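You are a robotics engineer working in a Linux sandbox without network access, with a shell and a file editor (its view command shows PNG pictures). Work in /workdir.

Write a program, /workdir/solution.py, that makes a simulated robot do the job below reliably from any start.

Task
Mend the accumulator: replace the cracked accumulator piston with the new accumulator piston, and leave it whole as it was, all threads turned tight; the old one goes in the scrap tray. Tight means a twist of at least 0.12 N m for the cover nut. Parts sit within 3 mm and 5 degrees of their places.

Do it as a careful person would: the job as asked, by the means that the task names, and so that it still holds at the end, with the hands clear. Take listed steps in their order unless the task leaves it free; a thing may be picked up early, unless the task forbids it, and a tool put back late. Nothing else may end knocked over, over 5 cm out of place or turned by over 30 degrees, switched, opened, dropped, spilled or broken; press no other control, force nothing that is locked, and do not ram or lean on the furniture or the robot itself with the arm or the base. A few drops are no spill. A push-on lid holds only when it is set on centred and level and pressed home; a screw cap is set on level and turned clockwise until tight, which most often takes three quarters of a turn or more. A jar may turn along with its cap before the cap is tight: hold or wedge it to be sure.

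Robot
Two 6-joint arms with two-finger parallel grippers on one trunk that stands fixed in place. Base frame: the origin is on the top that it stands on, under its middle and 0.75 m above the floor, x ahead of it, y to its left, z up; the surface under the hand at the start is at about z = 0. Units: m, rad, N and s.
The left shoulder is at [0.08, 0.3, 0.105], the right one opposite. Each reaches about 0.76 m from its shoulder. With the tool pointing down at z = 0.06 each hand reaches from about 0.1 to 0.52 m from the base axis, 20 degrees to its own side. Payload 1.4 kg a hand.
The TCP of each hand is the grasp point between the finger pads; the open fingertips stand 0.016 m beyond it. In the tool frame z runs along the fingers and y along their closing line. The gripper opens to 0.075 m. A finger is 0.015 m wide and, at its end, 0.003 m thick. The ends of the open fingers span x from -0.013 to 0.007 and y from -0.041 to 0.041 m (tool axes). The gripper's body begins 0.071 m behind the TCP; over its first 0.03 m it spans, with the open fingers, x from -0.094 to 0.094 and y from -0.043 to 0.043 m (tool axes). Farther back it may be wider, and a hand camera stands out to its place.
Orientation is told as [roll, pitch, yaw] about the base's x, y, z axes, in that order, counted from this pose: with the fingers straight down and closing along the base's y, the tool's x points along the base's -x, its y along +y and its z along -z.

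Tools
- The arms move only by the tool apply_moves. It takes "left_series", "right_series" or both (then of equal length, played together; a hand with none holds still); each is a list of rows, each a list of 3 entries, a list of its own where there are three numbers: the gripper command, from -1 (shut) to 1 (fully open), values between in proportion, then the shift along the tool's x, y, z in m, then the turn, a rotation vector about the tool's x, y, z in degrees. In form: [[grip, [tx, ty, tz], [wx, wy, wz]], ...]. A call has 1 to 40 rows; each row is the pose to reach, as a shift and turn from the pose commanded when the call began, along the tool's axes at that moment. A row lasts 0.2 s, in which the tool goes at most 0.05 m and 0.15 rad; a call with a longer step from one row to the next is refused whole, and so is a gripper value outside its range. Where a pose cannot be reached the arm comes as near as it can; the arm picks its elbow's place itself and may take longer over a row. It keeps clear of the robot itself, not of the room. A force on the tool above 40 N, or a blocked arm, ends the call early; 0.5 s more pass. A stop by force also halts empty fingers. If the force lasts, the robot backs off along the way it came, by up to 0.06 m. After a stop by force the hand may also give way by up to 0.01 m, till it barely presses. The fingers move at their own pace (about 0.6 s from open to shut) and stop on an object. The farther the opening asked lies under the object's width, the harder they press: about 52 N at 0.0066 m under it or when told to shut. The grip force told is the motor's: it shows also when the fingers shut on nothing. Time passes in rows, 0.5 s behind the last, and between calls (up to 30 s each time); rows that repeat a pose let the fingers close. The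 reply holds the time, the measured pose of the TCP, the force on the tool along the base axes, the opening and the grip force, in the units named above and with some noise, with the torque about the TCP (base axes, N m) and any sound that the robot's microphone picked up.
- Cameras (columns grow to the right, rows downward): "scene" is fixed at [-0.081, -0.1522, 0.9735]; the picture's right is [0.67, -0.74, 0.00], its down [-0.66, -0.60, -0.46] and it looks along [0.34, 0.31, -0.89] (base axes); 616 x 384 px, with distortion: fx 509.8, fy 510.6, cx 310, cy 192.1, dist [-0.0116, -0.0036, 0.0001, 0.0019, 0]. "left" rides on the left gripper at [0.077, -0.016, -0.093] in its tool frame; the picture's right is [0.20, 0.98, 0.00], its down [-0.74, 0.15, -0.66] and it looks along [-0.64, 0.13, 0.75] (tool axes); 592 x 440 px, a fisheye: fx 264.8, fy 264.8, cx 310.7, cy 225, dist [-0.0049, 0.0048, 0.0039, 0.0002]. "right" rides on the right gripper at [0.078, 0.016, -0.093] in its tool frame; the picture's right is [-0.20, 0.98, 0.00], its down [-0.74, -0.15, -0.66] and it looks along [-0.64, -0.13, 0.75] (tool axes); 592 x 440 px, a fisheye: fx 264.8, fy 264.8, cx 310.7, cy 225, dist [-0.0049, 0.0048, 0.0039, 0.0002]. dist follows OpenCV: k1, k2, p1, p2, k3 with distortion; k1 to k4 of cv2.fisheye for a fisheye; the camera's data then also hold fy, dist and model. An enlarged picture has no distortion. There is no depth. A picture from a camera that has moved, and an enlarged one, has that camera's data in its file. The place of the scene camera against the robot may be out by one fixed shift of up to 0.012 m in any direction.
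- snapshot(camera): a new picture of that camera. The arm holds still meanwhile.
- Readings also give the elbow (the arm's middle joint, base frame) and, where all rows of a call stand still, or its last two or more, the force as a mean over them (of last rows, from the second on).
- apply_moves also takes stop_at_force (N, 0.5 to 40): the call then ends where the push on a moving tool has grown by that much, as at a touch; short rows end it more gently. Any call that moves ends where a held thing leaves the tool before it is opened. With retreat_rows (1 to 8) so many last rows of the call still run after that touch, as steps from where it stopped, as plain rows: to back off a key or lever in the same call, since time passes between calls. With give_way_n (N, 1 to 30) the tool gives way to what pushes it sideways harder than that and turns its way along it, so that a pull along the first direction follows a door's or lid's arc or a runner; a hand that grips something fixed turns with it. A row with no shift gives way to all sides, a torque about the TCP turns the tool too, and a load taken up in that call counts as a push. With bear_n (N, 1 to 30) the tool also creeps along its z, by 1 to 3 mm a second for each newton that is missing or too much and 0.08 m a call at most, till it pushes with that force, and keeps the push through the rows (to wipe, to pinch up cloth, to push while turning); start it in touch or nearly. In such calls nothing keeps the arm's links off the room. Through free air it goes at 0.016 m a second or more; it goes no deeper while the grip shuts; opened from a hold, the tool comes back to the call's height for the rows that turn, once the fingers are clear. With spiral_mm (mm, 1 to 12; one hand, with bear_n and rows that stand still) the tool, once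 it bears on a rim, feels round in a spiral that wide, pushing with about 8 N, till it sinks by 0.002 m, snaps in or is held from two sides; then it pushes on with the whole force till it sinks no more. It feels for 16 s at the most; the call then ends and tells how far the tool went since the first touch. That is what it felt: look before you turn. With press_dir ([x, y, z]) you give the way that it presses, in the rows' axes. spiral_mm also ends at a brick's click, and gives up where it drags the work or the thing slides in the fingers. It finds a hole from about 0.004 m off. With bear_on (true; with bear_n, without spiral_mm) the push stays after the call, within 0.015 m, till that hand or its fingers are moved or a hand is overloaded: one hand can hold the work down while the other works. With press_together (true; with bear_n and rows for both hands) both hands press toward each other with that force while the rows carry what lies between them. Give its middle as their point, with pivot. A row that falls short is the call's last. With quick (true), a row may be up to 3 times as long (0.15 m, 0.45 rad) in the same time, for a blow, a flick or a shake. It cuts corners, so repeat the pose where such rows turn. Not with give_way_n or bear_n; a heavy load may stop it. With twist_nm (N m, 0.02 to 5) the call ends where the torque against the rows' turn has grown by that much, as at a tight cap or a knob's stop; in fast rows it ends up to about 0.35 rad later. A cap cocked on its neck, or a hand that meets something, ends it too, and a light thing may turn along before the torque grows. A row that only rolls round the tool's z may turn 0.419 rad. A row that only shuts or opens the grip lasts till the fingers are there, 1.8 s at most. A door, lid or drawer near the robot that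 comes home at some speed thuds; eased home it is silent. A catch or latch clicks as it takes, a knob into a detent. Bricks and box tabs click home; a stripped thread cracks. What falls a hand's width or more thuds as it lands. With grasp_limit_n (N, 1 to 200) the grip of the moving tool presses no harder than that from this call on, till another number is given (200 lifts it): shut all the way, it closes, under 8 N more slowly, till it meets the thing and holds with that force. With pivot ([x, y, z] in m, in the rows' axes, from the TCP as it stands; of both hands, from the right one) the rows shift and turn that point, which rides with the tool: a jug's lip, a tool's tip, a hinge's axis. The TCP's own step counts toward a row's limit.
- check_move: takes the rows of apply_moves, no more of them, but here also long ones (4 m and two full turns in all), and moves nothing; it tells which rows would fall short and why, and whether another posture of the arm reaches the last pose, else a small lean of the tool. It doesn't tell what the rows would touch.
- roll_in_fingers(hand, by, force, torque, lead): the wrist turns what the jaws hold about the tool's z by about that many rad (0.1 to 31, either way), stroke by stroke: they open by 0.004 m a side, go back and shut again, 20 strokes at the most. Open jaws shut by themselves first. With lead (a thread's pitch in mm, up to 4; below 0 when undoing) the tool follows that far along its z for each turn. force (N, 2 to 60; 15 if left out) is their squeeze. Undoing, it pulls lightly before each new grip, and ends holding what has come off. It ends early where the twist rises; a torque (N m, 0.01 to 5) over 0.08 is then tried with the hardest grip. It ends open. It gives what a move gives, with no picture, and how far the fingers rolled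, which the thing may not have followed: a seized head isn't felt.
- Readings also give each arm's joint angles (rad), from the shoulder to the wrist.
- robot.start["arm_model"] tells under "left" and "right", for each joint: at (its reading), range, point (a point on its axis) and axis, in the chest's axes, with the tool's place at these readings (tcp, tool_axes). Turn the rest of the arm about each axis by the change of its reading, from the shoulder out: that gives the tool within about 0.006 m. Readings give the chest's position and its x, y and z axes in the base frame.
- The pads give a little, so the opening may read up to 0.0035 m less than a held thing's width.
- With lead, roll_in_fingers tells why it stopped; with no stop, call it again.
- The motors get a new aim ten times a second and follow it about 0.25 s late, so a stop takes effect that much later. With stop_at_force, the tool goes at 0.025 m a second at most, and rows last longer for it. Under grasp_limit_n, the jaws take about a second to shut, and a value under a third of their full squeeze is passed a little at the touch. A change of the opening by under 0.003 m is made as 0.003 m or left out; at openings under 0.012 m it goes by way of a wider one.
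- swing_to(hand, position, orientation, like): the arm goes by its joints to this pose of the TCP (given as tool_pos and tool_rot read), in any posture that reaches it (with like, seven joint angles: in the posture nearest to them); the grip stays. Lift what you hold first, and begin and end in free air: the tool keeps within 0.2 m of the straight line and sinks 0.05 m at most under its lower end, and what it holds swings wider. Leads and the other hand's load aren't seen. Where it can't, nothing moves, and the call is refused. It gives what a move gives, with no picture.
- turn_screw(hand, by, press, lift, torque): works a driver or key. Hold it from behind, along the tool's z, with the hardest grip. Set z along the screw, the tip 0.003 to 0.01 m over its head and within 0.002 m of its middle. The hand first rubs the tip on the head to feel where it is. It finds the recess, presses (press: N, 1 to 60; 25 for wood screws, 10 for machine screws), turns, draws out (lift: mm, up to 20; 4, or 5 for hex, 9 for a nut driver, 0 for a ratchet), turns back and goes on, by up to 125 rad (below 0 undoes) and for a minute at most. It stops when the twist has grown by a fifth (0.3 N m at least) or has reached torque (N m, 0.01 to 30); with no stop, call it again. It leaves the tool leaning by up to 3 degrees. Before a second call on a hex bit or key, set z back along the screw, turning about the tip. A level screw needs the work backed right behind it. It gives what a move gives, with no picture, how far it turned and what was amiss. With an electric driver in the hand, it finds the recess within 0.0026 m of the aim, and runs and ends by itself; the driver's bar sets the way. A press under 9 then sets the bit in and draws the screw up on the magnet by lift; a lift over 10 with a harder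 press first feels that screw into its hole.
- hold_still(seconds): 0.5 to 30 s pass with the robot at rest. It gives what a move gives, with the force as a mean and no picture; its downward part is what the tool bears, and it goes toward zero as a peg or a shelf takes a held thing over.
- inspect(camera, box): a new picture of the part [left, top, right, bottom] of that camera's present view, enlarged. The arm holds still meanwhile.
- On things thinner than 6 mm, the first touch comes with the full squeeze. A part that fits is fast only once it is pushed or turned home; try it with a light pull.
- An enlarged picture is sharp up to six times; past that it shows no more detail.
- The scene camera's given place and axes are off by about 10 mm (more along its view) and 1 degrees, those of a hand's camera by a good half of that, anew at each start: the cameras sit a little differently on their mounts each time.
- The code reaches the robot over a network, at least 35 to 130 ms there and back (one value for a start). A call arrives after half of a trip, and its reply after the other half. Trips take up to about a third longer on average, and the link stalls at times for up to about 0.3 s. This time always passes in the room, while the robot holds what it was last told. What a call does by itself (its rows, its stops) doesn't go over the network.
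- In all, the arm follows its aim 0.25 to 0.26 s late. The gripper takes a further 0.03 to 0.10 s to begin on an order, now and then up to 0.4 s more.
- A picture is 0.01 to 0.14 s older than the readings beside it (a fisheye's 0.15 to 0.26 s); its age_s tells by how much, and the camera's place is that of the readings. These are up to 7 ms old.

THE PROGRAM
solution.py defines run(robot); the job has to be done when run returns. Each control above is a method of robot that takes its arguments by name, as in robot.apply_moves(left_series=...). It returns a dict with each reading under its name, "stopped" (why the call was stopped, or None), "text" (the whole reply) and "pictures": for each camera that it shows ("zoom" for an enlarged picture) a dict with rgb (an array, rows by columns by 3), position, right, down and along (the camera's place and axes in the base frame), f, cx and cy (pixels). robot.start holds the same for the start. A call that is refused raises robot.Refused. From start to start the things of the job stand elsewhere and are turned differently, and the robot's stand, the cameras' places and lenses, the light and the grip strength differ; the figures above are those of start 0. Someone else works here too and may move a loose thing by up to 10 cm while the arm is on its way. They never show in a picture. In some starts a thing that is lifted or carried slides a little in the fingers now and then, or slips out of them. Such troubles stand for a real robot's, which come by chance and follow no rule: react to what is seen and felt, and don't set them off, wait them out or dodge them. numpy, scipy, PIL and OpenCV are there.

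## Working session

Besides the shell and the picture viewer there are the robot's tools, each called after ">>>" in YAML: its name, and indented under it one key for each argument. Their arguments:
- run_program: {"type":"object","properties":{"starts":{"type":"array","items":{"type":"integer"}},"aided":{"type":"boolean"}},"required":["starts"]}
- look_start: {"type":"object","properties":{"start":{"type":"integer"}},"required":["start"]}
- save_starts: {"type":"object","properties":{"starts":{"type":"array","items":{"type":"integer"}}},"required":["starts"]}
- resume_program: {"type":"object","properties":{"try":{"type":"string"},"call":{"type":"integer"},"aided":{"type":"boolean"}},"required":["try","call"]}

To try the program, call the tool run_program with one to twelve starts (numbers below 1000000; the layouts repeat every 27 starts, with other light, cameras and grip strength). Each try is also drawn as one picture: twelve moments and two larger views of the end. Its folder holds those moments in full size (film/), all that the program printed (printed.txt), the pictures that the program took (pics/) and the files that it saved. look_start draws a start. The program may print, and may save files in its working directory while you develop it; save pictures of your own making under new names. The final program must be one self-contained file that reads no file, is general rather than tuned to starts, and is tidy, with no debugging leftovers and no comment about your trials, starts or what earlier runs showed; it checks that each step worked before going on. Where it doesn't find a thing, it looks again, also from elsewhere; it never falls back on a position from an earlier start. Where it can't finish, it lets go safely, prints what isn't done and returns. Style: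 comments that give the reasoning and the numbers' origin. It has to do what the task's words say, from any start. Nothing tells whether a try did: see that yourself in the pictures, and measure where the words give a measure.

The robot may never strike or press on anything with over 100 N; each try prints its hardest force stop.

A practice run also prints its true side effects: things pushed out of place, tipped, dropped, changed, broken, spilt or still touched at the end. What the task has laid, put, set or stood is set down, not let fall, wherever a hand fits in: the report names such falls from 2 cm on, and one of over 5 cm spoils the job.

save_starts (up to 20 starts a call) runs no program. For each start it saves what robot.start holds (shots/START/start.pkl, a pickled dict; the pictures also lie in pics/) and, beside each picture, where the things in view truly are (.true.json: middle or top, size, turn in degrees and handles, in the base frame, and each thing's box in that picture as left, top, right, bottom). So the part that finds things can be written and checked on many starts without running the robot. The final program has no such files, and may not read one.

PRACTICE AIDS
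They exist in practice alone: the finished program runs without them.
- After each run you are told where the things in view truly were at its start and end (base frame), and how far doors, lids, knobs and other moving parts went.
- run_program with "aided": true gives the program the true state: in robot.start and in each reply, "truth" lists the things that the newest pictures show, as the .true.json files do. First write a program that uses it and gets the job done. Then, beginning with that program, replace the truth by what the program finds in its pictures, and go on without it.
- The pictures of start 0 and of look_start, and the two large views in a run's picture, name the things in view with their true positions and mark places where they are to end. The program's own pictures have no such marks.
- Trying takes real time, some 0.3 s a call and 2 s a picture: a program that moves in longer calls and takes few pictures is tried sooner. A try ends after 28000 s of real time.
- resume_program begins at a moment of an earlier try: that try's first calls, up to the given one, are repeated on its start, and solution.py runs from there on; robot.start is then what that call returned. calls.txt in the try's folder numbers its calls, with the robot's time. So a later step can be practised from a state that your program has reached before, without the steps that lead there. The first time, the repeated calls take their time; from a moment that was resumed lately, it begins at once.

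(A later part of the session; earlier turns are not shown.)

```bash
            return False
        # The pads centre the part, and a turn that leaves it looking the same is of no account.
        self.load, self.held = thing, inv(hand.pose) @ thing.pose
        self.held[1, 3] = 0
        return True

    def lift(self):
        """Draws the load straight up, slowly while it may still be in its guide."""
        start = self.hand.pose
        self.hand.move(raised(start, 0.03), pace=0.006, swing=0.1, free=False)
        self.load.fitted = False
        self.check_load()
        if self.hand.pose[2, 3] < start[2, 3] + 0.02:
            raise Stuck(f"the {self.load.name} does not come away")

    def take_out(self, thing, least=0.0):
        """Takes a part from its seat in the accumulator."""
        hand, thing.pose = self.hand, self.base @ thing.seat
        p = thing.pose[:3, 3] + (0, 0, thing.grip)
        hand.grip(thing.opening)
        bearing = hand.chain.bearing(p)
        for roll in (0, 0.5, -0.5, 1, -1):
            goal = stance(p, bearing + roll, least)
            if hand.can(*self.route(goal)):
                break
        self.travel(raised(goal, 0.025))
        for rise in (0.025, 0.004):
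            hand.reach(raised(goal, rise), tries=2, pace=0.01)
            self.sight()
        hand.reach(goal, pace=0.01, tries=2)
        if not self.shut(thing):
            raise Stuck(f"the {thing.name} is not where it belongs")
        self.lift()

    def pick_up(self, thing, least=0.0):
        """Takes a part from the table. It may be moved as the hand comes, so each look must agree with the last."""
        hand = self.hand
        for _ in range(5):
            opening = thing.opening + 0.008
            hand.grip(opening)
            self.find(thing)
            up = np.array([0, 0, thing.grip])
            yaw, lean = self.stances(thing.pose[:3, 3] + up, opening, thing, least,
                                     yaw_of(thing.pose) if thing in self.nuts else None)
            self.travel(stance(thing.pose[:3, 3] + up + (0, 0, 0.035), yaw, lean))
            for rise, allowed in ((0.035, 0.015), (0.008, 0.005)):
                before = thing.pose
                hand.reach(stance(before[:3, 3] + up + (0, 0, rise), yaw, lean), pace=0.012, tries=2)
                view = hand.look(put(before, thing.shape.middle), thing.shape.radius + 0.035)
                if not self.spot(view, thing, before[:3, 3], (allowed,)) or apart(before, thing.pose) > allowed:
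                    break
                if thing in self.nuts:
                    yaw += wrap(yaw_of(thing.pose) - yaw, thing.period)
            else:
                hand.reach(stance(thing.pose[:3, 3] + up, yaw, lean), pace=0.008, tries=2)
                if self.shut(thing):
                    return self.lift()
        raise Stuck(f"the {thing.name} cannot be picked up")

    # ---- putting things down

    def carrying(self, place, yaw):
        """The pose in which the hand faces yaw and has its load upright at a place."""
        level = flat(*place[:3, 3]) @ inv(self.held)
        return flat(*place[:3, 3], yaw - heading(level)) @ inv(self.held)

    def hold_over(self, place):
        """The most natural pose that holds the load at a place, with room for the hand."""
        bearing, options = self.hand.chain.bearing(place[:3, 3]), []
        for roll in np.arange(-3, 4) * np.pi / 6:
            T = self.carrying(place, bearing + roll)
            room = self.clearance(T, self.load.opening, self.tray)
            options.append((abs(roll) + 200 * max(0.012 - room, 0) + 2 * (not self.hand.holds(T)), roll, T))
        for _, _, T in sorted(options):
            if self.hand.can(*self.route(T)):
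                return T
        raise Stuck(f"there is no way to bring the {self.load.name} to its place")

    def press(self, goal, beyond=0.005):
        """Lowers the load to just beyond goal, and tells how far above that aim it came to rest.

        The arm gives about 2 N per mm, so this is a light touch that needs no force reading.
        """
        aim = raised(goal, -beyond)
        self.hand.move(aim, pace=0.004, swing=0.1, free=False)
        self.check_load()
        return self.hand.pose[2, 3] - aim[2, 3]

    def let_go(self):
        """Eases the push, opens, and rises clear of the part."""
        hand, thing = self.hand, self.load
        hand.move(hand.pose, free=False)
        thing.pose, self.load = hand.pose @ self.held, None
        hand.grip(thing.opening)
        self.go(raised(hand.pose, 0.03), pace=0.01)
        return thing

    def set_down(self, place):
        """Stands the load on the table or in the tray, feeling for the surface; True if it is seen there."""
        goal = self.hold_over(place)
        self.travel(raised(goal, 0.03))
        self.measure(self.hand.look(put(self.hand.pose @ self.held, self.load.shape.middle), self.load.shape.radius + 0.03))
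        goal = self.carrying(place, heading(goal))
        self.go(raised(goal, 0.012), pace=0.01)
        for depth in (0.004, 0.009, 0.014, 0.019, 0.024):
            short = self.press(goal, depth)
            say("   set down", depth, "short %.1f" % (short * 1000), self.hand.reply[self.hand.side + "_contact_force"])  #D
            if short > 0.003:
                break
        thing = self.let_go()
        view = self.hand.look(put(thing.pose, thing.shape.middle), thing.shape.radius + 0.04)
        return view

    def lay(self, thing):
        """Lays a part on its planned place, or on another if something has been put there since."""
        for _ in range(3):
            place = self.places[thing]
            self.travel(self.vantage(place[:3, 3]))
            self.chart(self.hand.look(place[:3, 3], 0.13))
            under = np.linalg.norm(self.cells - place[:3, 3], axis=1) < thing.shape.radius + 0.012
            say("   place bare %.2f" % self.bare[under].mean())  #D
            if self.bare[under].mean() > 0.93:
                break
            waiting = [(t.shape, T) for t, T in self.places.items() if t.fitted]
            self.places[thing], _ = self.room(thing, waiting)
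        view = self.set_down(self.places[thing])
        self.spot(view, thing, thing.pose[:3, 3], (0.01,))

    def scrap(self, thing):
        """Stands a part in the middle of the tray."""
        for _ in range(4):
            self.find(self.tray)
            before = self.tray.pose
            self.travel(raised(self.hold_over(raised(before, TRAY_FLOOR)), 0.06))
            view = self.hand.look(before[:3, 3], 0.1)
            if self.spot(view, self.tray, before[:3, 3], (0.02,)) and apart(before, self.tray.pose) < 0.012:
                self.set_down(raised(self.tray.pose, TRAY_FLOOR))
                return
        raise Stuck("the scrap tray does not stay put")

    def insert(self, thing, mouth, yaw=None):
        """Brings the load over its seat by sight, and lowers it past the mouth (a height) till it sits.

        Depth along the line of sight is the least sure, so after a miss it tries to both sides of that first.
        """
        hand, seat = self.hand, self.base @ thing.seat
        rest = FREE if thing in self.nuts else seat[2, 3]
        if yaw is None:
            yaw = heading(self.hold_over(raised(seat, mouth + 0.004 - seat[2, 3])))

        def goal(z, shift=(0, 0)):
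            place = flat(*seat[:2, 3], z, yaw) @ flat(*shift)
            if thing is not self.cover:
                return self.carrying(place, yaw)
            options = [flat(*place[:3, 3], yaw_of(seat) + k * THIRD) @ inv(self.held) for k in range(3)]
            return min(options, key=lambda T: abs(wrap(heading(T) - yaw)))

        self.travel(goal(TRAVEL))
        self.sight()
        for shift in np.array([(0, 0), (0, 0), (1, 0), (-1, 0), (0, 1), (0, -1), (2, 0), (-2, 0)]) * 0.0012:
            for _ in range(4):
                hand.reach(goal(mouth + 0.003, shift), tolerance=0.0005, tries=2, pace=0.008)
                self.check_load()
                self.sight()
                off = (hand.pose - goal(mouth + 0.003, shift))[:3, 3]
                say("   off", (off * 1000).round(1))  #D
                if np.linalg.norm(off[:2]) < 0.0006:
                    break
            self.press(goal(mouth, shift))
            foot = (hand.pose @ self.held)[2, 3]
            say("   entered to %.1f" % ((mouth - foot) * 1000), hand.reply[hand.side + "_contact_force"])  #D
            if foot < mouth - 0.0025:
                self.press(goal(rest), 0.003)
                self.sight()
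                foot = (hand.pose @ self.held)[2, 3]
                say("   above its seat %.1f" % ((foot - rest) * 1000), hand.reply[hand.side + "_contact_force"])  #D
                if foot < rest + 0.0025:
                    return
            hand.move(raised(hand.pose, mouth + 0.003 - foot), pace=0.006, swing=0.1, free=False)
        raise Stuck(f"the {thing.name} does not go into its place")

    def fit_part(self, thing, mouth):
        self.insert(thing, mouth)
        self.let_go()
        thing.fitted, thing.pose = True, self.base @ thing.seat
        view = self.sight()
        if thing is not self.cover and not self.at_seat(view, thing):
            say("NOT SEEN SEATED")  #D

    # ---- the nuts

    def window(self, nut, flats):
        """The two ends (yaws) of the longest stroke that the arm has at a stud, with the pads on flats."""
        p = put(self.base, nut.seat[:3, 3]) + (0, 0, nut.grip)
        bearing = self.hand.chain.bearing(p)
        for span in (np.pi, THIRD, np.pi / 3):
            centred = bearing - span / 2 + wrap(flats - bearing + span / 2, np.pi / 3)
            for first in centred + np.array([0, 1, -1, 2, -2]) * np.pi / 3:
                # The wrist rolls 2.06 rad either way; a few degrees off the flats do no harm.
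                low = np.clip(first, bearing - 1.95, bearing + 1.95 - span)
                if abs(low - first) < 0.15 and self.hand.can(*self.route(stance(p, low)), stance(p, low + span)):
                    say("   window", np.degrees([low - bearing, span]).round())  #D
                    return low, low + span
        raise Stuck("the hand has no room to turn a nut")

    def come_down_on(self, nut, yaw):
        """From just over a nut: sees how high it stands, and shuts on it."""
        hand = self.hand
        for _ in range(3):
            if self.at_seat(self.sight(), nut, FREE - DECK):
                p = np.r_[put(self.base, nut.seat[:3, 3])[:2], nut.pose[2, 3] + nut.grip]
                hand.move(stance(p, yaw), pace=0.008)
                if self.shut(nut):
                    return p
            self.go(stance(put(self.base, nut.seat[:3, 3]) + (0, 0, nut.grip + 0.018), yaw), pace=0.01)
        raise Stuck("a nut is not on its stud as it should be")

    def roll_back(self, nut, p, start, end):
        """Opens, and goes back for the next stroke high enough for the fingers to pass the cover's boss."""
        self.load = None
        self.hand.grip(nut.opening)
        if self.hand.adrift:
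            self.travel(stance(p + (0, 0, 0.013), start))
        else:
            self.go(stance(p + (0, 0, 0.013), end), stance(p + (0, 0, 0.013), start), swing=0.33)

    def unscrew(self, nut):
        """Undoes a nut stroke by stroke, and ends holding it above its stud."""
        hand = self.hand
        hand.grip(nut.opening)
        low, high = self.window(nut, yaw_of(nut.pose))
        self.travel(stance(nut.pose[:3, 3] + (0, 0, nut.grip + 0.013), low))
        rise = PITCH * (high - low) / (2 * np.pi)
        for _ in range(int(1.5 * (FREE - DECK) / rise)):
            p = self.come_down_on(nut, low)
            hand.move(stance(p + (0, 0, rise), high), swing=0.3, free=False)
            if nut.pose[2, 3] + rise > FREE - 0.002:
                # A pull of 5 mm is some 8 N: a nut still on the thread just holds the arm back.
                start = hand.pose
                hand.move(raised(start, 0.005), free=False)
                if hand.pose[2, 3] > start[2, 3] + 0.003:
                    return self.lift()
                hand.move(start, free=False)
            self.roll_back(nut, p, low, high)
        raise Stuck("a nut does not come off")

    def tight(self):
        """After a stop on torque: whether the nut stands a steady twist well over the 0.12 N m asked."""
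        hand = self.hand
        for _ in range(4):
            # The wrist's own friction makes up as much as 0.12 N m of the reading.
            twist = hand.reply[hand.side + "_moment"][2]
            say("   twist", twist)  #D
            if twist > 0.32:
                hand.twist(-twist / WRIST)
                return True
            hand.twist(np.clip((0.4 - twist) / WRIST, 0.02, 0.09))
        return False

    def screw_on(self, nut):
        """Sets the nut in the fingers on its stud and turns it down tight."""
        hand = self.hand
        low, high = self.window(nut, hand.chain.bearing(put(self.base, nut.seat[:3, 3])) + np.pi / 2)
        self.insert(nut, STUD_TOP, high)
        nut.fitted, nut.pose = True, hand.pose @ self.held
        drop = PITCH * (high - low) / (2 * np.pi)
        p = np.r_[put(self.base, nut.seat[:3, 3])[:2], hand.pose[2, 3] - 0.001]
        for _ in range(int(1.6 * (FREE - DECK) / drop)):
            # A fast stroke would run 0.35 rad past the stop, so the last ones are slow.
            close = nut.pose[2, 3] - drop < DECK + 0.0013
            ended = not hand.move(stance(p - (0, 0, drop), low), swing=0.13 if close else 0.3, free=False, twist_nm=TWIST)
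            done = ended and nut.pose[2, 3] - drop < DECK + 0.002 and self.tight()
            self.roll_back(nut, p, high, low)
            if done:
                self.at_seat(self.sight(), nut, FREE - DECK)
                return
            p = self.come_down_on(nut, high)
        raise Stuck("a nut does not turn tight")

    # ---- the whole

    def lean_for(self, p):
        """The least lean with which the arm stands a piston at p."""
        yaw, p = self.hand.chain.bearing(p), np.r_[p[:2], self.old.grip + 0.025]
        return next((lean for lean in (0, 0.12, 0.24, 0.36) if self.hand.holds(stance(p, yaw, lean))), 0.48)

    def shift(self, thing, put_away, least=0.0):
        """Takes a part from wherever it is and puts it away; begins anew if it slips from the fingers."""
        for _ in range(4):
            try:
                stage("take " + thing.name, self)  #D
                if not thing.fitted:
                    self.pick_up(thing, least)
                elif thing in self.nuts:
                    self.unscrew(thing)
                else:
                    self.take_out(thing, least)
                stage("put " + thing.name, self)  #D
                return put_away(thing)
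            except Slipped:
                print(f"The {thing.name} slipped from the fingers; looking for it.")
                stage("slipped " + thing.name, self)  #D
                self.hand.grip(thing.opening)
                self.travel(self.vantage(self.base[:3, 3], 0.125))
                thing.fitted = False
                view = self.sight()
                thing.fitted = self.at_seat(view, thing, (FREE - DECK) * (thing in self.nuts))
        raise Stuck(f"the {thing.name} keeps slipping")

    def steps(self):
        """The job's steps, each with its name."""
        yield "finding the accumulator", self.survey
        for nut in self.nuts:
            yield "undoing a cover nut", lambda nut=nut: self.shift(nut, self.lay)
        yield "taking off the cover", lambda: self.shift(self.cover, self.lay)
        yield "taking out the spring", lambda: self.shift(self.spring, self.lay)
        yield "scrapping the cracked piston", lambda: self.shift(
            self.old, self.scrap, 0 if self.tray.pose is None else self.lean_for(self.tray.pose[:3, 3]))
        yield "fitting the new piston", lambda: self.shift(self.new, lambda t: self.fit_part(t, SEAT))
        yield "fitting the spring", lambda: self.shift(self.spring, lambda t: self.fit_part(t, PISTON_Z + 0.044))
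        yield "fitting the cover", lambda: self.shift(self.cover, lambda t: self.fit_part(t, STUD_TOP))
        for nut in self.nuts:
            yield "tightening a cover nut", lambda nut=nut: self.shift(nut, self.screw_on)


def run(robot):
    job = Job(robot)
    steps = list(job.steps())
    for k, (name, action) in enumerate(steps):
        try:
            action()
        except (Stuck, robot.Refused) as trouble:
            print(f"Stopped while {name}: {trouble}. Not done:", "; ".join(name for name, _ in steps[k:]))
            break
    else:
        print("The accumulator is mended and the cracked piston is in the scrap tray.")
    if job.hand:
        job.retract(job.hand)
    stage("end", job)  #D
EOF
python3 - <<'EOF'
s=open('/workdir/src/d_arm.py').read()
s=s.replace('''    def correct(self, change):''','''    def twist(self, angle):
        """Rolls the aim on, clockwise as seen from above, and holds it there for a steady reading."""
        self._send([self.aim @ flat(0, 0, 0, angle)] * 3)

    def correct(self, change):''')
s=s.replace('''    def grip(self, opening, force=200):
        self.opening = opening
        self._send([self.aim], grasp_limit_n=force)''','''    def grip(self, opening):
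        if opening != self.opening:
            self.opening = opening
            self._send([self.aim])''')
open('/workdir/src/d_arm.py','w').write(s)
EOF
cat > dev/dbg2.py <<'EOF'

# ---- development aids
import pickle, traceback, time as _time
np.set_printoptions(precision=4, suppress=True, linewidth=160)
LOG, TRACE, CALL0 = [], open("trace.txt", "w"), 0
def mm(T): return " ".join("%.1f" % x for x in np.r_[T[:3, 3] * 1000, np.degrees(gap(T)[3:])])
def say(*a): print(len(LOG) - 1 + CALL0, *a, file=TRACE, flush=True)
def note(tag, rating, T):
    say("     ", tag, "%.2f" % rating, mm(T)); LOG[-1][2].setdefault("notes", []).append((tag, rating, T))
def freeze(job):
    robot = job.robot; job.robot = None; h = job.hand
    if h: h.robot = None; keep = h.reply; h.reply = {k: v for k, v in keep.items() if k != "pictures"}
    def enc(o):
        if isinstance(o, Shape): return ("#shape", [k for k in ("NUT", "COVER", "SPRING", "PISTON", "TRAY") if globals()[k] is o][0])
        if callable(o): return ("#shape", o.__name__)
        if isinstance(o, Thing): return ("#thing", job.things.index(o))
        if isinstance(o, (Hand, Chain)): return ("#obj", type(o).__name__, enc(o.__dict__))
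        if isinstance(o, dict): return ("#dict", [(enc(k), np.zeros(v.shape[:2] + (0,)) if isinstance(k, str) and k == "rgb" else enc(v)) for k, v in o.items()])
        if isinstance(o, list): return [enc(x) for x in o]
        return o
    out = pickle.dumps((enc({k: v for k, v in job.__dict__.items() if k != "cells"}), [enc(t.__dict__) for t in job.things]))
    job.robot = robot
    if h: h.robot = robot; h.reply = keep
    return out
def thaw(robot, data):
    job = Job(robot); state, things = pickle.loads(data); T = list(job.things)
    def dec(o):
        if isinstance(o, tuple) and o and isinstance(o[0], str) and o[0][0] == "#":
            if o[0] == "#shape": return globals()[o[1]]
            if o[0] == "#thing": return T[o[1]]
            if o[0] == "#dict": return {dec(k): dec(v) for k, v in o[1]}
            x = globals()[o[1]].__new__(globals()[o[1]]); x.__dict__.update(dec(o[2])); return x
        if isinstance(o, list): return [dec(x) for x in o]
        return o
    for t, d in zip(T, things):
        d = dec(d); t.__dict__.update({k: v for k, v in d.items() if k not in ("grip", "opening", "width", "tint", "shape")})
    job.__dict__.update(dec(state)); job.robot = robot
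    if job.hand: job.hand.robot = robot
    return job
STATES = {}
def stage(tag, job):
    t = next((l[2]["time"] for l in LOG[::-1] if "time" in l[2]), 0)
    say("==", tag, "t", t); STATES[len(LOG) - 1 + CALL0] = (tag, freeze(job)); pickle.dump(STATES, open("states.pkl", "wb"))
class Rec:
    def __init__(s, r):
        s._r = r; s.start = r.start; s.Refused = r.Refused; LOG.append(("start", {}, s._strip(r.start))); s.last = {}
    def _strip(s, d):
        return {k: ({c: {a: b for a, b in p.items() if a != "rgb"} for c, p in v.items()} if k == "pictures" else v) for k, v in d.items()}
    def __getattr__(s, n):
        def f(**kw):
            try:
                r = getattr(s._r, n)(**kw)
            except s.Refused as e:
                LOG.append((n, kw, {"refused": str(e)})); say("   !! refused", n, e); raise
            LOG.append((n, kw, s._strip(r)))
            for l in r["text"].split("\n"):
                if any(k in l for k in ("out of reach", "stopped", "sound", "heard", "fall short")) or (n == "swing_to" and ":" not in l[:22]): say("   !!", l[:170])
            ts = [t for t in r.get("truth") or [] if "centre" in t and any(k in t["name"] for k in ("accumulator", "nut", "narrow", "tray"))]
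            new = {(t["name"], tuple(t["centre"]), t["yaw"], t["tilt"]) for t in ts}
            if n == "inspect":
                for k in sorted(new - set(s.last)): say("         true", k[0], (np.array(k[1]) * 1000).round().astype(int).tolist(), k[2], k[3]); s.last[k] = 1
            return r
        return f
_look = Hand.look
def _look2(self, at, radius):
    v = _look(self, at, radius); LOG[-1][2].update(view=v.pose, hand=self.pose, width=self.width); return v
Hand.look = _look2
_run = run
def run(robot):
    try:
        main(Rec(robot))
    except Exception:
        print(traceback.format_exc()[-900:]); say(traceback.format_exc())
    finally:
        pickle.dump(LOG, open("log.pkl", "wb")); TRACE.close()
def main(robot): _run(robot)
EOF
cat > mk3.sh <<'EOF'
#!/bin/bash
# mk3.sh [exp.py] [run call]   development build
cd /workdir; { cat src/[a-z]_*.py dev/dbg2.py
if [ -n "$2" ]; then python3 -c "
import base64,zlib,sys,pickle
d=pickle.load(open('runs/$2/states.pkl','rb'))[$3]; print('# '+d[0]); print('import base64,zlib; CALL0 = $3; STATE = zlib.decompress(base64.b64decode(%r))'%base64.b64encode(zlib.compress(d[1])).decode())"; fi
if [ -n "$1" ]; then cat "$1"; fi; } > solution.py; python3 -c "import ast;ast.parse(open('solution.py').read())"; python3 -m pyflakes solution.py 2>/dev/null | head
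EOF
chmod +x mk3.sh; ./mk3.sh; cat > dev/e16.py <<'EOF'
def main(robot):
    job = Job(robot); job.survey(); stage("surveyed", job)
    h = job.hand; h.adrift = True; a = h.pose; h.settle(); say(mm(inv(a) @ h.pose)); say(h.reply["text"][:300]); h.reach(a); say(mm(inv(a) @ h.pose), h.sag)
EOF
./mk3.sh dev/e16.py
```

```text
(no output)
```

>>> run_program:
  starts: [14,19]
  aided: true

```text
start 14: the program ran to its end; ended at 48 s after 25 calls; force stops 0; side effects: none; picture: runs/020_start14/film.png
truly, at the start (base frame, m): new accumulator piston middle [0.125, -0.01, 0.022], turned 149.0 degrees; accumulator cover middle [0.298, 0.03, 0.067], turned -90.0 degrees; cover nut middle [0.338, 0.03, 0.065], turned -90.0 degrees; cover nut middle [0.258, 0.076, 0.065], turned -90.0 degrees; cover nut middle [0.259, -0.016, 0.065], turned -90.0 degrees; scrap tray top [0.332, -0.112, 0.004], turned 47.0 degrees; pump cover middle [0.36, -0.4, 0.012], turned -90.0 degrees; scrap tray middle [0.332, -0.112, 0.014], turned 47.0 degrees; outer rotor middle [0.25, -0.425, 0.006], turned -90.0 degrees; inner rotor middle [0.415, 0.55, 0.028], turned -92.0 degrees; pump body middle [0.285, -0.57, 0.018], turned -90.0 degrees; leaflet middle [0.565, 0.019, 0.133], turned -97.0 degrees; pump dowel middle [0.405, -0.605, 0.017], turned -90.0 degrees; leaflet middle [0.614, -0.57, 0.133], turned -90.0 degrees; pump dowel middle [0.405, -0.645, 0.017], turned -90.0 degrees; pump screw middle [0.405, -0.685, 0.014], turned -90.0 degrees
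truly, at the end (base frame, m): new accumulator piston middle [0.125, -0.01, 0.022], turned 149.0 degrees; accumulator cover middle [0.298, 0.03, 0.067], turned -90.0 degrees; cover nut middle [0.338, 0.03, 0.065], turned -90.0 degrees; cover nut middle [0.258, 0.076, 0.065], turned -90.0 degrees; cover nut middle [0.259, -0.016, 0.065], turned -90.0 degrees; scrap tray top [0.332, -0.112, 0.004], turned 47.0 degrees; outer rotor middle [0.25, -0.425, 0.006], turned -90.0 degrees; pump cover middle [0.36, -0.4, 0.012], turned -90.0 degrees; pump body middle [0.285, -0.57, 0.018], turned -90.0 degrees; leaflet middle [0.565, 0.019, 0.133], turned -97.0 degrees; pump dowel middle [0.405, -0.605, 0.017], turned -90.0 degrees; inner rotor middle [0.415, 0.55, 0.028], turned -92.0 degrees; scrap tray middle [0.332, -0.112, 0.014], turned 47.0 degrees; pump dowel middle [0.405, -0.645, 0.017], turned -90.0 degrees; leaflet middle [0.614, -0.57, 0.133], turned -90.0 degrees; cross screwdriver middle [0.29, -0.795, 0.015], turned -110.0 degrees

start 19: the program ran to its end; ended at 50 s after 28 calls; force stops 0; side effects: none; picture: runs/020_start19/film.png
truly, at the start (base frame, m): new accumulator piston middle [0.114, -0.047, 0.022], turned -13.0 degrees; accumulator cover middle [0.248, -0.02, 0.067], turned -90.0 degrees; cover nut middle [0.288, -0.02, 0.065], turned -90.0 degrees; cover nut middle [0.208, 0.026, 0.065], turned -90.0 degrees; cover nut middle [0.209, -0.066, 0.065], turned -90.0 degrees; scrap tray top [0.32, -0.2, 0.004], turned -90.0 degrees; scrap tray middle [0.32, -0.2, 0.014], turned -90.0 degrees; pump cover middle [0.31, -0.45, 0.012], turned -90.0 degrees; inner rotor middle [0.365, 0.5, 0.028], turned -92.0 degrees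; leaflet middle [0.524, 0.036, 0.133], turned -85.0 degrees; outer rotor middle [0.2, -0.475, 0.006], turned -90.0 degrees; leaflet middle [0.564, -0.62, 0.133], turned -90.0 degrees; pump dowel middle [0.355, -0.655, 0.017], turned -90.0 degrees; pump body middle [0.235, -0.62, 0.018], turned -90.0 degrees; pump dowel middle [0.355, -0.695, 0.017], turned -90.0 degrees
truly, at the end (base frame, m): new accumulator piston middle [0.114, -0.047, 0.022], turned -13.0 degrees; accumulator cover middle [0.248, -0.02, 0.067], turned -90.0 degrees; cover nut middle [0.288, -0.02, 0.065], turned -90.0 degrees; cover nut middle [0.208, 0.026, 0.065], turned -90.0 degrees; cover nut middle [0.209, -0.066, 0.065], turned -90.0 degrees; scrap tray top [0.32, -0.2, 0.004], turned -90.0 degrees; outer rotor middle [0.2, -0.475, 0.006], turned -90.0 degrees; pump body middle [0.235, -0.62, 0.018], turned -90.0 degrees; pump cover middle [0.31, -0.45, 0.012], turned -90.0 degrees; pump dowel middle [0.355, -0.655, 0.017], turned -90.0 degrees; pump dowel middle [0.355, -0.695, 0.017], turned -90.0 degrees; inner rotor middle [0.365, 0.5, 0.028], turned -92.0 degrees; pump screw middle [0.355, -0.735, 0.014], turned -90.0 degrees; pump screw middle [0.355, -0.775, 0.014], turned -90.0 degrees; cross screwdriver middle [0.24, -0.845, 0.015], turned -110.0 degrees; leaflet middle [0.564, -0.62, 0.133], turned -90.0 degrees
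Traceback (most recent call last):
  File "solution.py", line 1526, in run
    main(Rec(robot))
    ~~~~^^^^^^^^^^^^
  File "solution.py", line 1533, in main
    job = Job(robot); job.survey(); stage("surveyed", job)
                      ~~~~~~~~~~^^
  File "solution.py", line 1065, in survey
    raise Stuck("there is no room to lay the parts down")
<run_path>.Stuck: there is no room to lay the parts down
```

```bash
cd /workdir && ls && wc -l src/*.py && cat mk3.sh && cat runs/020_start14/trace.txt && echo ------- && cat runs/020_start19/trace.txt
```

```text
dev
kin.py
mk.sh
mk2.sh
mk3.sh
mont.py
pics
runs
shots
solution.py
src
src_old
start0
summ.py
v
   88 src/a_geom.py
  200 src/b_shapes.py
  207 src/c_vision.py
  246 src/d_arm.py
  211 src/e_bench.py
  503 src/f_job.py
 1455 total
#!/bin/bash
# mk3.sh [exp.py] [run call]   development build
cd /workdir; { cat src/[a-z]_*.py dev/dbg2.py
if [ -n "$2" ]; then python3 -c "
import base64,zlib,sys,pickle
d=pickle.load(open('runs/$2/states.pkl','rb'))[$3]; print('# '+d[0]); print('import base64,zlib; CALL0 = $3; STATE = zlib.decompress(base64.b64decode(%r))'%base64.b64encode(zlib.compress(d[1])).decode())"; fi
if [ -n "$1" ]; then cat "$1"; fi; } > solution.py; python3 -c "import ast;ast.parse(open('solution.py').read())"; python3 -m pyflakes solution.py 2>/dev/null | head
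1 scene acc 0.79 304.5 56.6 -1.1 -0.0 0.1 -0.2
1 scene scrap tray 0.93 349.4 -84.0 -0.4 0.0 -0.0 46.5
1 scene new piston 0.86 147.1 16.9 -0.2 -0.0 0.0 0.0
5          true accumulator cover [298, 30, 67] -90.0 0
5          true cover nut [258, 76, 65] -90.0 0
5          true cover nut [259, -16, 65] -90.0 0
5          true cover nut [338, 30, 65] -90.0 0
5          true new accumulator piston [125, -10, 22] 149.0 0
5          true scrap tray [332, -112, 14] 47.0 0
9 calibrate 0.99 1.9 -4.3 -9.7 0.1 -0.0 0.0
12 anchor 0.68 -14.7 -47.9 4.2 -3.7 -3.0 1.1
12    offsets [-0.032  0.006  0.017  0.059  0.011 -0.036 -0.025 -0.016  0.014] 279.8 40.3 0.0 0.0 0.0 0.6
14       sight 0.65 0.3 -2.7 1.0 -0.3 -0.2 0.2
17 plan 0.030 [[340.0, 210.0], [155.0, 95.0], [230.0, 165.0], [190.0, -60.0], [195.0, 130.0]]
20 plan 0.030 [[340.0, 210.0], [145.0, 85.0], [230.0, 165.0], [195.0, -65.0], [185.0, 130.0]]
23 plan 0.045 [[345.0, 220.0], [145.0, 85.0], [235.0, 170.0], [290.0, 330.0], [355.0, 340.0]]
23 plan 0.045 [[345.0, 220.0], [145.0, 85.0], [235.0, 170.0], [290.0, 330.0], [355.0, 340.0]]
23 == surveyed t 45.5
24 -0.2 1.4 -0.5 -0.1 -0.1 -0.2
24 time: 46.8
left_tool_pos: [0.3564, 0.2319, 0.1561]
left_tool_rot: [-0.005, -0.087, -0.188]
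left_contact_force: [2.0, -1.0, 1.3]
left_moment: [0.03, 0.01, 0.02]
left_grip_width: 0.0564
left_grip_force: 0.0
left_joint angles: [0.22, 0.22, 0.0, 1.445, 1.389, 1.567, 0.031]
left_elbow: [0.1362, 0.2831, 0
25 0.2 0.0 0.4 0.0 0.2 0.0 [-0.0047 -0.0058 -0.0039  0.0004  0.0009 -0.0017]
-------
1 scene acc 0.81 234.9 -22.4 1.4 -0.0 -0.0 1.0
1 scene scrap tray 0.96 323.9 -205.7 0.3 0.0 -0.0 -89.5
1 scene new piston 0.96 110.3 -52.7 0.2 -0.0 -0.0 -0.0
4          true accumulator cover [248, -20, 67] -90.0 0
4          true cover nut [208, 26, 65] -90.0 0
4          true cover nut [209, -66, 65] -90.0 0
4          true cover nut [288, -20, 65] -90.0 0
4          true new accumulator piston [114, -47, 22] -13.0 0
4          true scrap tray [320, -200, 14] -90.0 0
8 calibrate 0.98 3.3 -5.1 4.3 -0.2 0.1 0.4
11 anchor 0.74 11.1 -11.4 1.8 -2.4 -0.6 1.3
11    offsets [-0.002  0.001 -0.    -0.03  -0.03   0.016  0.009  0.003  0.006] 244.1 -18.9 0.0 0.0 0.0 1.4
13       sight 0.66 0.6 -1.3 0.2 -0.4 -0.0 0.0
16 plan -0.001 [[205.0, -160.0], [345.0, -85.0], [380.0, -35.0], [150.0, 30.0], [310.0, -100.0]]
19 plan 0.001 [[205.0, -160.0], [345.0, -85.0], [140.0, 20.0], [380.0, -35.0], [185.0, 95.0]]
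22 plan 0.001 [[205.0, -160.0], [360.0, -330.0], [290.0, -330.0], [370.0, -65.0], [415.0, -390.0]]
25 plan 0.009 [[405.0, -340.0], [215.0, -155.0], [285.0, -335.0], [155.0, -125.0], [370.0, -65.0]]
28 plan 0.010 [[405.0, -340.0], [215.0, -155.0], [285.0, -340.0], [155.0, -125.0], [135.0, -525.0]]
28 plan 0.010 [[405.0, -340.0], [215.0, -155.0], [285.0, -340.0], [155.0, -125.0], [135.0, -525.0]]
28 Traceback (most recent call last):
  File "solution.py", line 1526, in run
    main(Rec(robot))
    ~~~~^^^^^^^^^^^^
  File "solution.py", line 1533, in main
    job = Job(robot); job.survey(); stage("surveyed", job)
                      ~~~~~~~~~~^^
  File "solution.py", line 1065, in survey
    raise Stuck("there is no room to lay the parts down")
<run_path>.Stuck: there is no room to lay the parts down
```

```bash
cd /workdir && cat src/a_geom.py src/b_shapes.py
```

```text
import re

import cv2
import numpy as np
from scipy.optimize import least_squares
from scipy.spatial import ConvexHull
from scipy.spatial.transform import Rotation as Rot

# ---------------------------------------------------------------- poses (4 x 4, m and rad)

DOWN = np.diag([-1.0, 1.0, -1.0])       # the tool's axes with the fingers straight down
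THIRD = 2 * np.pi / 3


def frame(R=np.eye(3), p=(0, 0, 0)):
    T = np.eye(4)
    T[:3, :3], T[:3, 3] = R, p
    return T


def turn(x, y, z):
    return Rot.from_rotvec([x, y, z]).as_matrix()


def flat(x, y, z=0.0, yaw=0.0):
    return frame(turn(0, 0, yaw), (x, y, z))


def inv(T):
    return frame(T[:3, :3].T, -T[:3, :3].T @ T[:3, 3])


def put(T, points):
    return np.asarray(points) @ T[:3, :3].T + T[:3, 3]


def step(x):
    """The pose of a shift and a rotation vector; gap() is its inverse."""
    return frame(turn(*x[3:]), x[:3])


def gap(T):
    return np.r_[T[:3, 3], Rot.from_matrix(T[:3, :3]).as_rotvec()]


def unit(v):
    return v / np.maximum(np.linalg.norm(v, axis=-1, keepdims=True), 1e-12)


def wrap(angle, period=2 * np.pi):
    return (angle + period / 2) % period - period / 2


def raised(T, dz):
    return flat(0, 0, dz) @ T


def yaw_of(T):
    return np.arctan2(T[1, 0] - T[0, 1], T[0, 0] + T[1, 1])


def heading(T):
    """Where a hand faces: its camera looks that way and the fingers widen toward it."""
    return yaw_of(T @ frame(DOWN))


def stance(p, yaw, lean=0.0):
    """A hand at p, facing yaw, with the fingers leaning forward from straight down."""
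    return frame(turn(0, 0, yaw) @ turn(0, -lean, 0) @ DOWN, p)


def apart(A, B):
    return np.linalg.norm(A[:2, 3] - B[:2, 3])


def circle(r, n=24, at=(0, 0), phase=0.0):
    a = phase + np.arange(n) * 2 * np.pi / n
    return np.c_[np.cos(a), np.sin(a)] * r + at


def box(x0, x1, y0, y1):
    return np.array([(x0, y0), (x1, y0), (x1, y1), (x0, y1)])


def lattice(span, pitch):
    """Shifts that fill +-span along each axis."""
    axes = [np.arange(-int(s / pitch), int(s / pitch) + 1) * pitch for s in span]
    return np.stack(np.meshgrid(*axes, indexing="ij"), -1).reshape(-1, 3)

# ---------------------------------------------------------------- outline models


class Shape:
    """The edges that a thing shows in a picture, and the convex solids that hide edges."""

    def __init__(self):
        self.points, self.tangents = np.zeros((0, 3)), np.zeros((0, 3))
        self.solids, self.rods = [], []

    def _mark(self, points, tangents):
        self.points, self.tangents = np.r_[self.points, points], np.r_[self.tangents, tangents]
        return self

    def line(self, a, b, n):
        a, b = np.array(a, float), np.array(b, float)
        return self._mark(a + (b - a) * ((np.arange(n) + 0.5) / n)[:, None], np.tile(unit(b - a), (n, 1)))

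    def loop(self, corners, z, pitch):
        for a, b in zip(corners, np.roll(corners, 1, 0)):
            self.line(np.r_[a, z], np.r_[b, z], max(2, int(np.linalg.norm(b - a) / pitch)))
        return self

    def arc(self, r, z, n, at=(0, 0), span=(0, 2 * np.pi)):
        a = span[0] + (np.arange(n) + 0.5) / n * (span[1] - span[0])
        return self._mark(np.c_[r * np.cos(a) + at[0], r * np.sin(a) + at[1], np.full(n, z)],
                          np.c_[-np.sin(a), np.cos(a), np.zeros(n)])

    def prism(self, corners, z0, z1):
        side = unit(np.roll(corners, -1, 0) - corners)
        normal = np.c_[side[:, 1], -side[:, 0], np.zeros(len(side))]
        walls = np.c_[normal, (normal[:, :2] * corners).sum(1)]
        self.solids.append(np.r_[walls, [[0, 0, 1, z1], [0, 0, -1, -z0]]])
        return self

    def hull(self, points):
        self.solids.append(np.unique(ConvexHull(points).equations.round(7), axis=0) * [1, 1, 1, -1])
        return self

    def rod(self, r, z0, z1, n, at=(0, 0)):
        """An upright cylinder, whose two side edges depend on where it is seen from."""
        self.rods.append((np.array(at), r, z0, z1, n))
        return self.prism(circle(r, 20, at), z0, z1)

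    def add(self, other, T=np.eye(4), edges=True):
        if edges:
            self._mark(put(T, other.points), other.tangents @ T[:3, :3].T)
            self.rods += [(put(T, np.r_[c, 0])[:2], r, z0 + T[2, 3], z1 + T[2, 3], n)
                          for c, r, z0, z1, n in other.rods]
        for planes in other.solids:
            normal = planes[:, :3] @ T[:3, :3].T
            self.solids.append(np.c_[normal, planes[:, 3] + normal @ T[:3, 3]])
        return self

    @property
    def middle(self):
        return np.array([0, 0, (self.points[:, 2].min() + self.points[:, 2].max()) / 2])

    @property
    def radius(self):
        return np.linalg.norm(self.points[:, :2], axis=1).max()

    def distance(self, points):
        """About how far each point lies outside the solids."""
        return np.min([(points @ planes[:, :3].T - planes[:, 3]).max(1) for planes in self.solids], axis=0)

    def edges(self, eye):
        """The edge points and their tangents that are in sight from eye."""
        sides = Shape()._mark(self.points, self.tangents)
        for c, r, z0, z1, n in self.rods:
            d = eye[:2] - c
            half = np.arccos(min(1, r / max(np.linalg.norm(d), 1e-6)))
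            for a in np.arctan2(d[1], d[0]) + np.array([half, -half]):
                xy = c + r * np.array([np.cos(a), np.sin(a)])
                sides.line(np.r_[xy, z0], np.r_[xy, z1], n)
        seen = ~self.hides(eye, sides.points)
        return sides.points[seen], sides.tangents[seen]

    def hides(self, eye, points, grow=-0.0002):
        """Which rays from eye to the points pass through a solid, grown by so much."""
        hidden = np.zeros(len(points), bool)
        for planes in self.solids:
            rate = (points - eye) @ planes[:, :3].T
            t = (planes[:, 3] + grow - planes[:, :3] @ eye) / np.where(np.abs(rate) < 1e-12, 1e-12, rate)
            enter, leave = np.where(rate < 0, t, 0).max(1), np.where(rate >= 0, t, 1).min(1)
            hidden |= np.maximum(enter, 0) < np.minimum(leave, 1)
        return hidden


# The parts' sizes were measured from hand-camera pictures. The accumulator's frame has its origin
# on the table under the bore, and x toward the stud opposite the label. Each loose part has its
# origin in the middle of its foot.
STUD_R, STUD_TOP = 0.053, 0.072         # the studs' circle and their tops
SEAT, DECK = 0.052, 0.059               # the cover lies on SEAT, the nuts on DECK
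PISTON_Z, SPRING_Z = 0.028, 0.046       # the feet of the fitted piston and of the spring on it
TRAY_FLOOR = 0.004


def lobed(shape, z0, z1):
    """Adds the three-eared plate that body and cover have in common."""
    a = np.linspace(-1.41, 1.41, 9)
    tip, root = np.c_[STUD_R + 0.012 * np.cos(a), 0.012 * np.sin(a)], np.array([0.0326, 0.0153])
    ear = Shape().prism(np.r_[[root * [1, -1]], tip, [root]], z0, z1)
    for z in (z0, z1):
        ear.line(np.r_[root * [1, -1], z], np.r_[tip[0], z], 10).line(np.r_[root, z], np.r_[tip[-1], z], 10)
        ear.arc(0.012, z, 14, (STUD_R, 0), (a[0], a[-1]))
        if z == z1 or z == 0:
            ear.arc(0.036, z, 16, span=(0.44, THIRD - 0.44))
    for k in range(3):
        shape.add(ear, flat(0, 0, 0, k * THIRD))
    return shape.prism(circle(0.036), z0, z1)


def make_body():
    plate = box(-0.045, 0.045, -0.05, 0.05)
    shape = Shape().prism(plate, 0, 0.0049).loop(plate, 0.0049, 0.004).prism(circle(0.036), 0, SEAT)
    shape.loop(box(-0.0438, -0.0351, -0.028, 0.028), 0.0061, 0.0025)        # the label
    for bolt in box(-0.036, 0.036, -0.041, 0.041):
        shape.arc(0.0065, 0.0068, 12, bolt).prism(circle(0.0048, 8, bolt), 0, 0.0105)
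    for c in circle(STUD_R, 3):
        shape.arc(0.003, STUD_TOP, 12, c).rod(0.004, SEAT, STUD_TOP - 0.001, 6, c)
    return lobed(shape, 0.042, SEAT)


def make_cover(holes):
    shape = lobed(Shape(), 0, 0.007).rod(0.019, 0.007, 0.028, 6).prism(circle(0.017), 0.02, 0.030)
    for c in circle(STUD_R, 3) if holes else ():
        shape.arc(0.0046, 0.007, 16, c)
    return shape.arc(0.017, 0.030, 40).arc(0.019, 0.028, 30).arc(0.019, 0.0071, 30)


def make_nut():
    corners = circle(0.0088, 6)
    shape = Shape().prism(corners, 0, 0.0109).loop(corners, 0.0109, 0.0015)
    for c in corners:
        shape.line(np.r_[c, 0.002], np.r_[c, 0.0109], 4)
    return shape.arc(0.0095, 0.0003, 30).arc(0.0042, 0.0109, 20)


def make_piston():
    shape = Shape().rod(0.0275, 0, 0.018, 4).arc(0.0275, 0.018, 70).arc(0.0275, 0.001, 30)
    shape.rod(0.008, 0.018, 0.042, 10).prism(circle(0.006), 0.04, 0.044)
    return shape.arc(0.008, 0.042, 20).arc(0.006, 0.044, 20)


def make_spring():
    shape = Shape().rod(0.0118, 0.001, 0.028, 14)
    return shape.arc(0.0119, 0.028, 36).arc(0.009, 0.028, 28).arc(0.0119, 0.0015, 30)


def make_tray():
    shape = Shape().prism(box(-0.064, 0.064, -0.049, 0.049), 0, TRAY_FLOOR)
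    for k in range(4):
        a, b = (0.065, 0.05) if k % 2 else (0.05, 0.065)
        wall = Shape().prism(box(0.006 - a, a - 0.006, b - 0.004, b - 0.001), 0, 0.027)
        wall.line((0.01 - a, b, 0.027), (a - 0.01, b, 0.027), 24).arc(0.01, 0.027, 4, (a - 0.01, b - 0.01), (0, np.pi / 2))
        shape.add(wall, flat(0, 0, 0, (k + 1) * np.pi / 2))
    return shape


def make_fingers(width):
    """Both fingers at that opening, in the tool's frame."""
    shape = Shape()
    for side in (1, -1):
        def corner(x, y, z):
            return np.array([x, side * (width / 2 + y), z])

        def part(p, q, u0, u1, n):
            shape.line(p + (q - p) * u0, p + (q - p) * u1, n)

        near, far = corner(0.0066, -0.0002, 0.016), corner(-0.0065, -0.0002, 0.016)
        slope, root = corner(-0.0377, 0.0012, -0.020), corner(0.0075, 0.002, -0.06)
        tip, knee = corner(0.0066, 0.0027, 0.016), corner(0.0061, 0.0077, -0.0101)
        shoulder = corner(0.0063, 0.020, -0.040)
        part(near, far, 0.15, 0.8, 8)
        part(far, slope, 0.08, 1, 22)
        part(tip, knee, 0.1, 0.95, 14)
        part(knee, shoulder, 0.05, 1, 22)
        part(near, tip, 0.3, 0.7, 2)
        shape.hull([near, far, 2 * slope - far, root, tip, knee, corner(-0.0065, 0.002, 0.016),
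                    corner(-0.06, 0.005, -0.056), corner(0.006, 0.0077, -0.06)])
        shape.hull([knee, knee + 1.7 * (shoulder - knee), root, corner(0.006, 0.002, -0.01),
                    corner(-0.04, 0.003, -0.06), corner(-0.04, 0.025, -0.06)])
    return shape


def hand_points(width):
    """Points on the fingers' outer edges and on the underside of the gripper's body (its given span)."""
    u = np.linspace(0, 1, 9)[:, None]
    edges = [(1 - u) * (x0, width / 2 + 0.003, 0.016) + u * (x1, width / 2 + 0.025, -0.056)
             for x0, x1 in ((0.007, 0.007), (-0.007, -0.069))]
    body = lattice((0.094, 0.047, 0), 0.0155) + (0, 0, -0.071)
    return np.concatenate(edges + [edge * (1, -1, 1) for edge in edges] + [body])


COVER, NUT, PISTON, SPRING, TRAY = make_cover(True), make_nut(), make_piston(), make_spring(), make_tray()
OPEN_BODY = make_body().arc(0.0294, SEAT, 60)                               # with the bore's chamfer
CLOSED_BODY = make_body().add(make_cover(False), flat(0, 0, SEAT))
```

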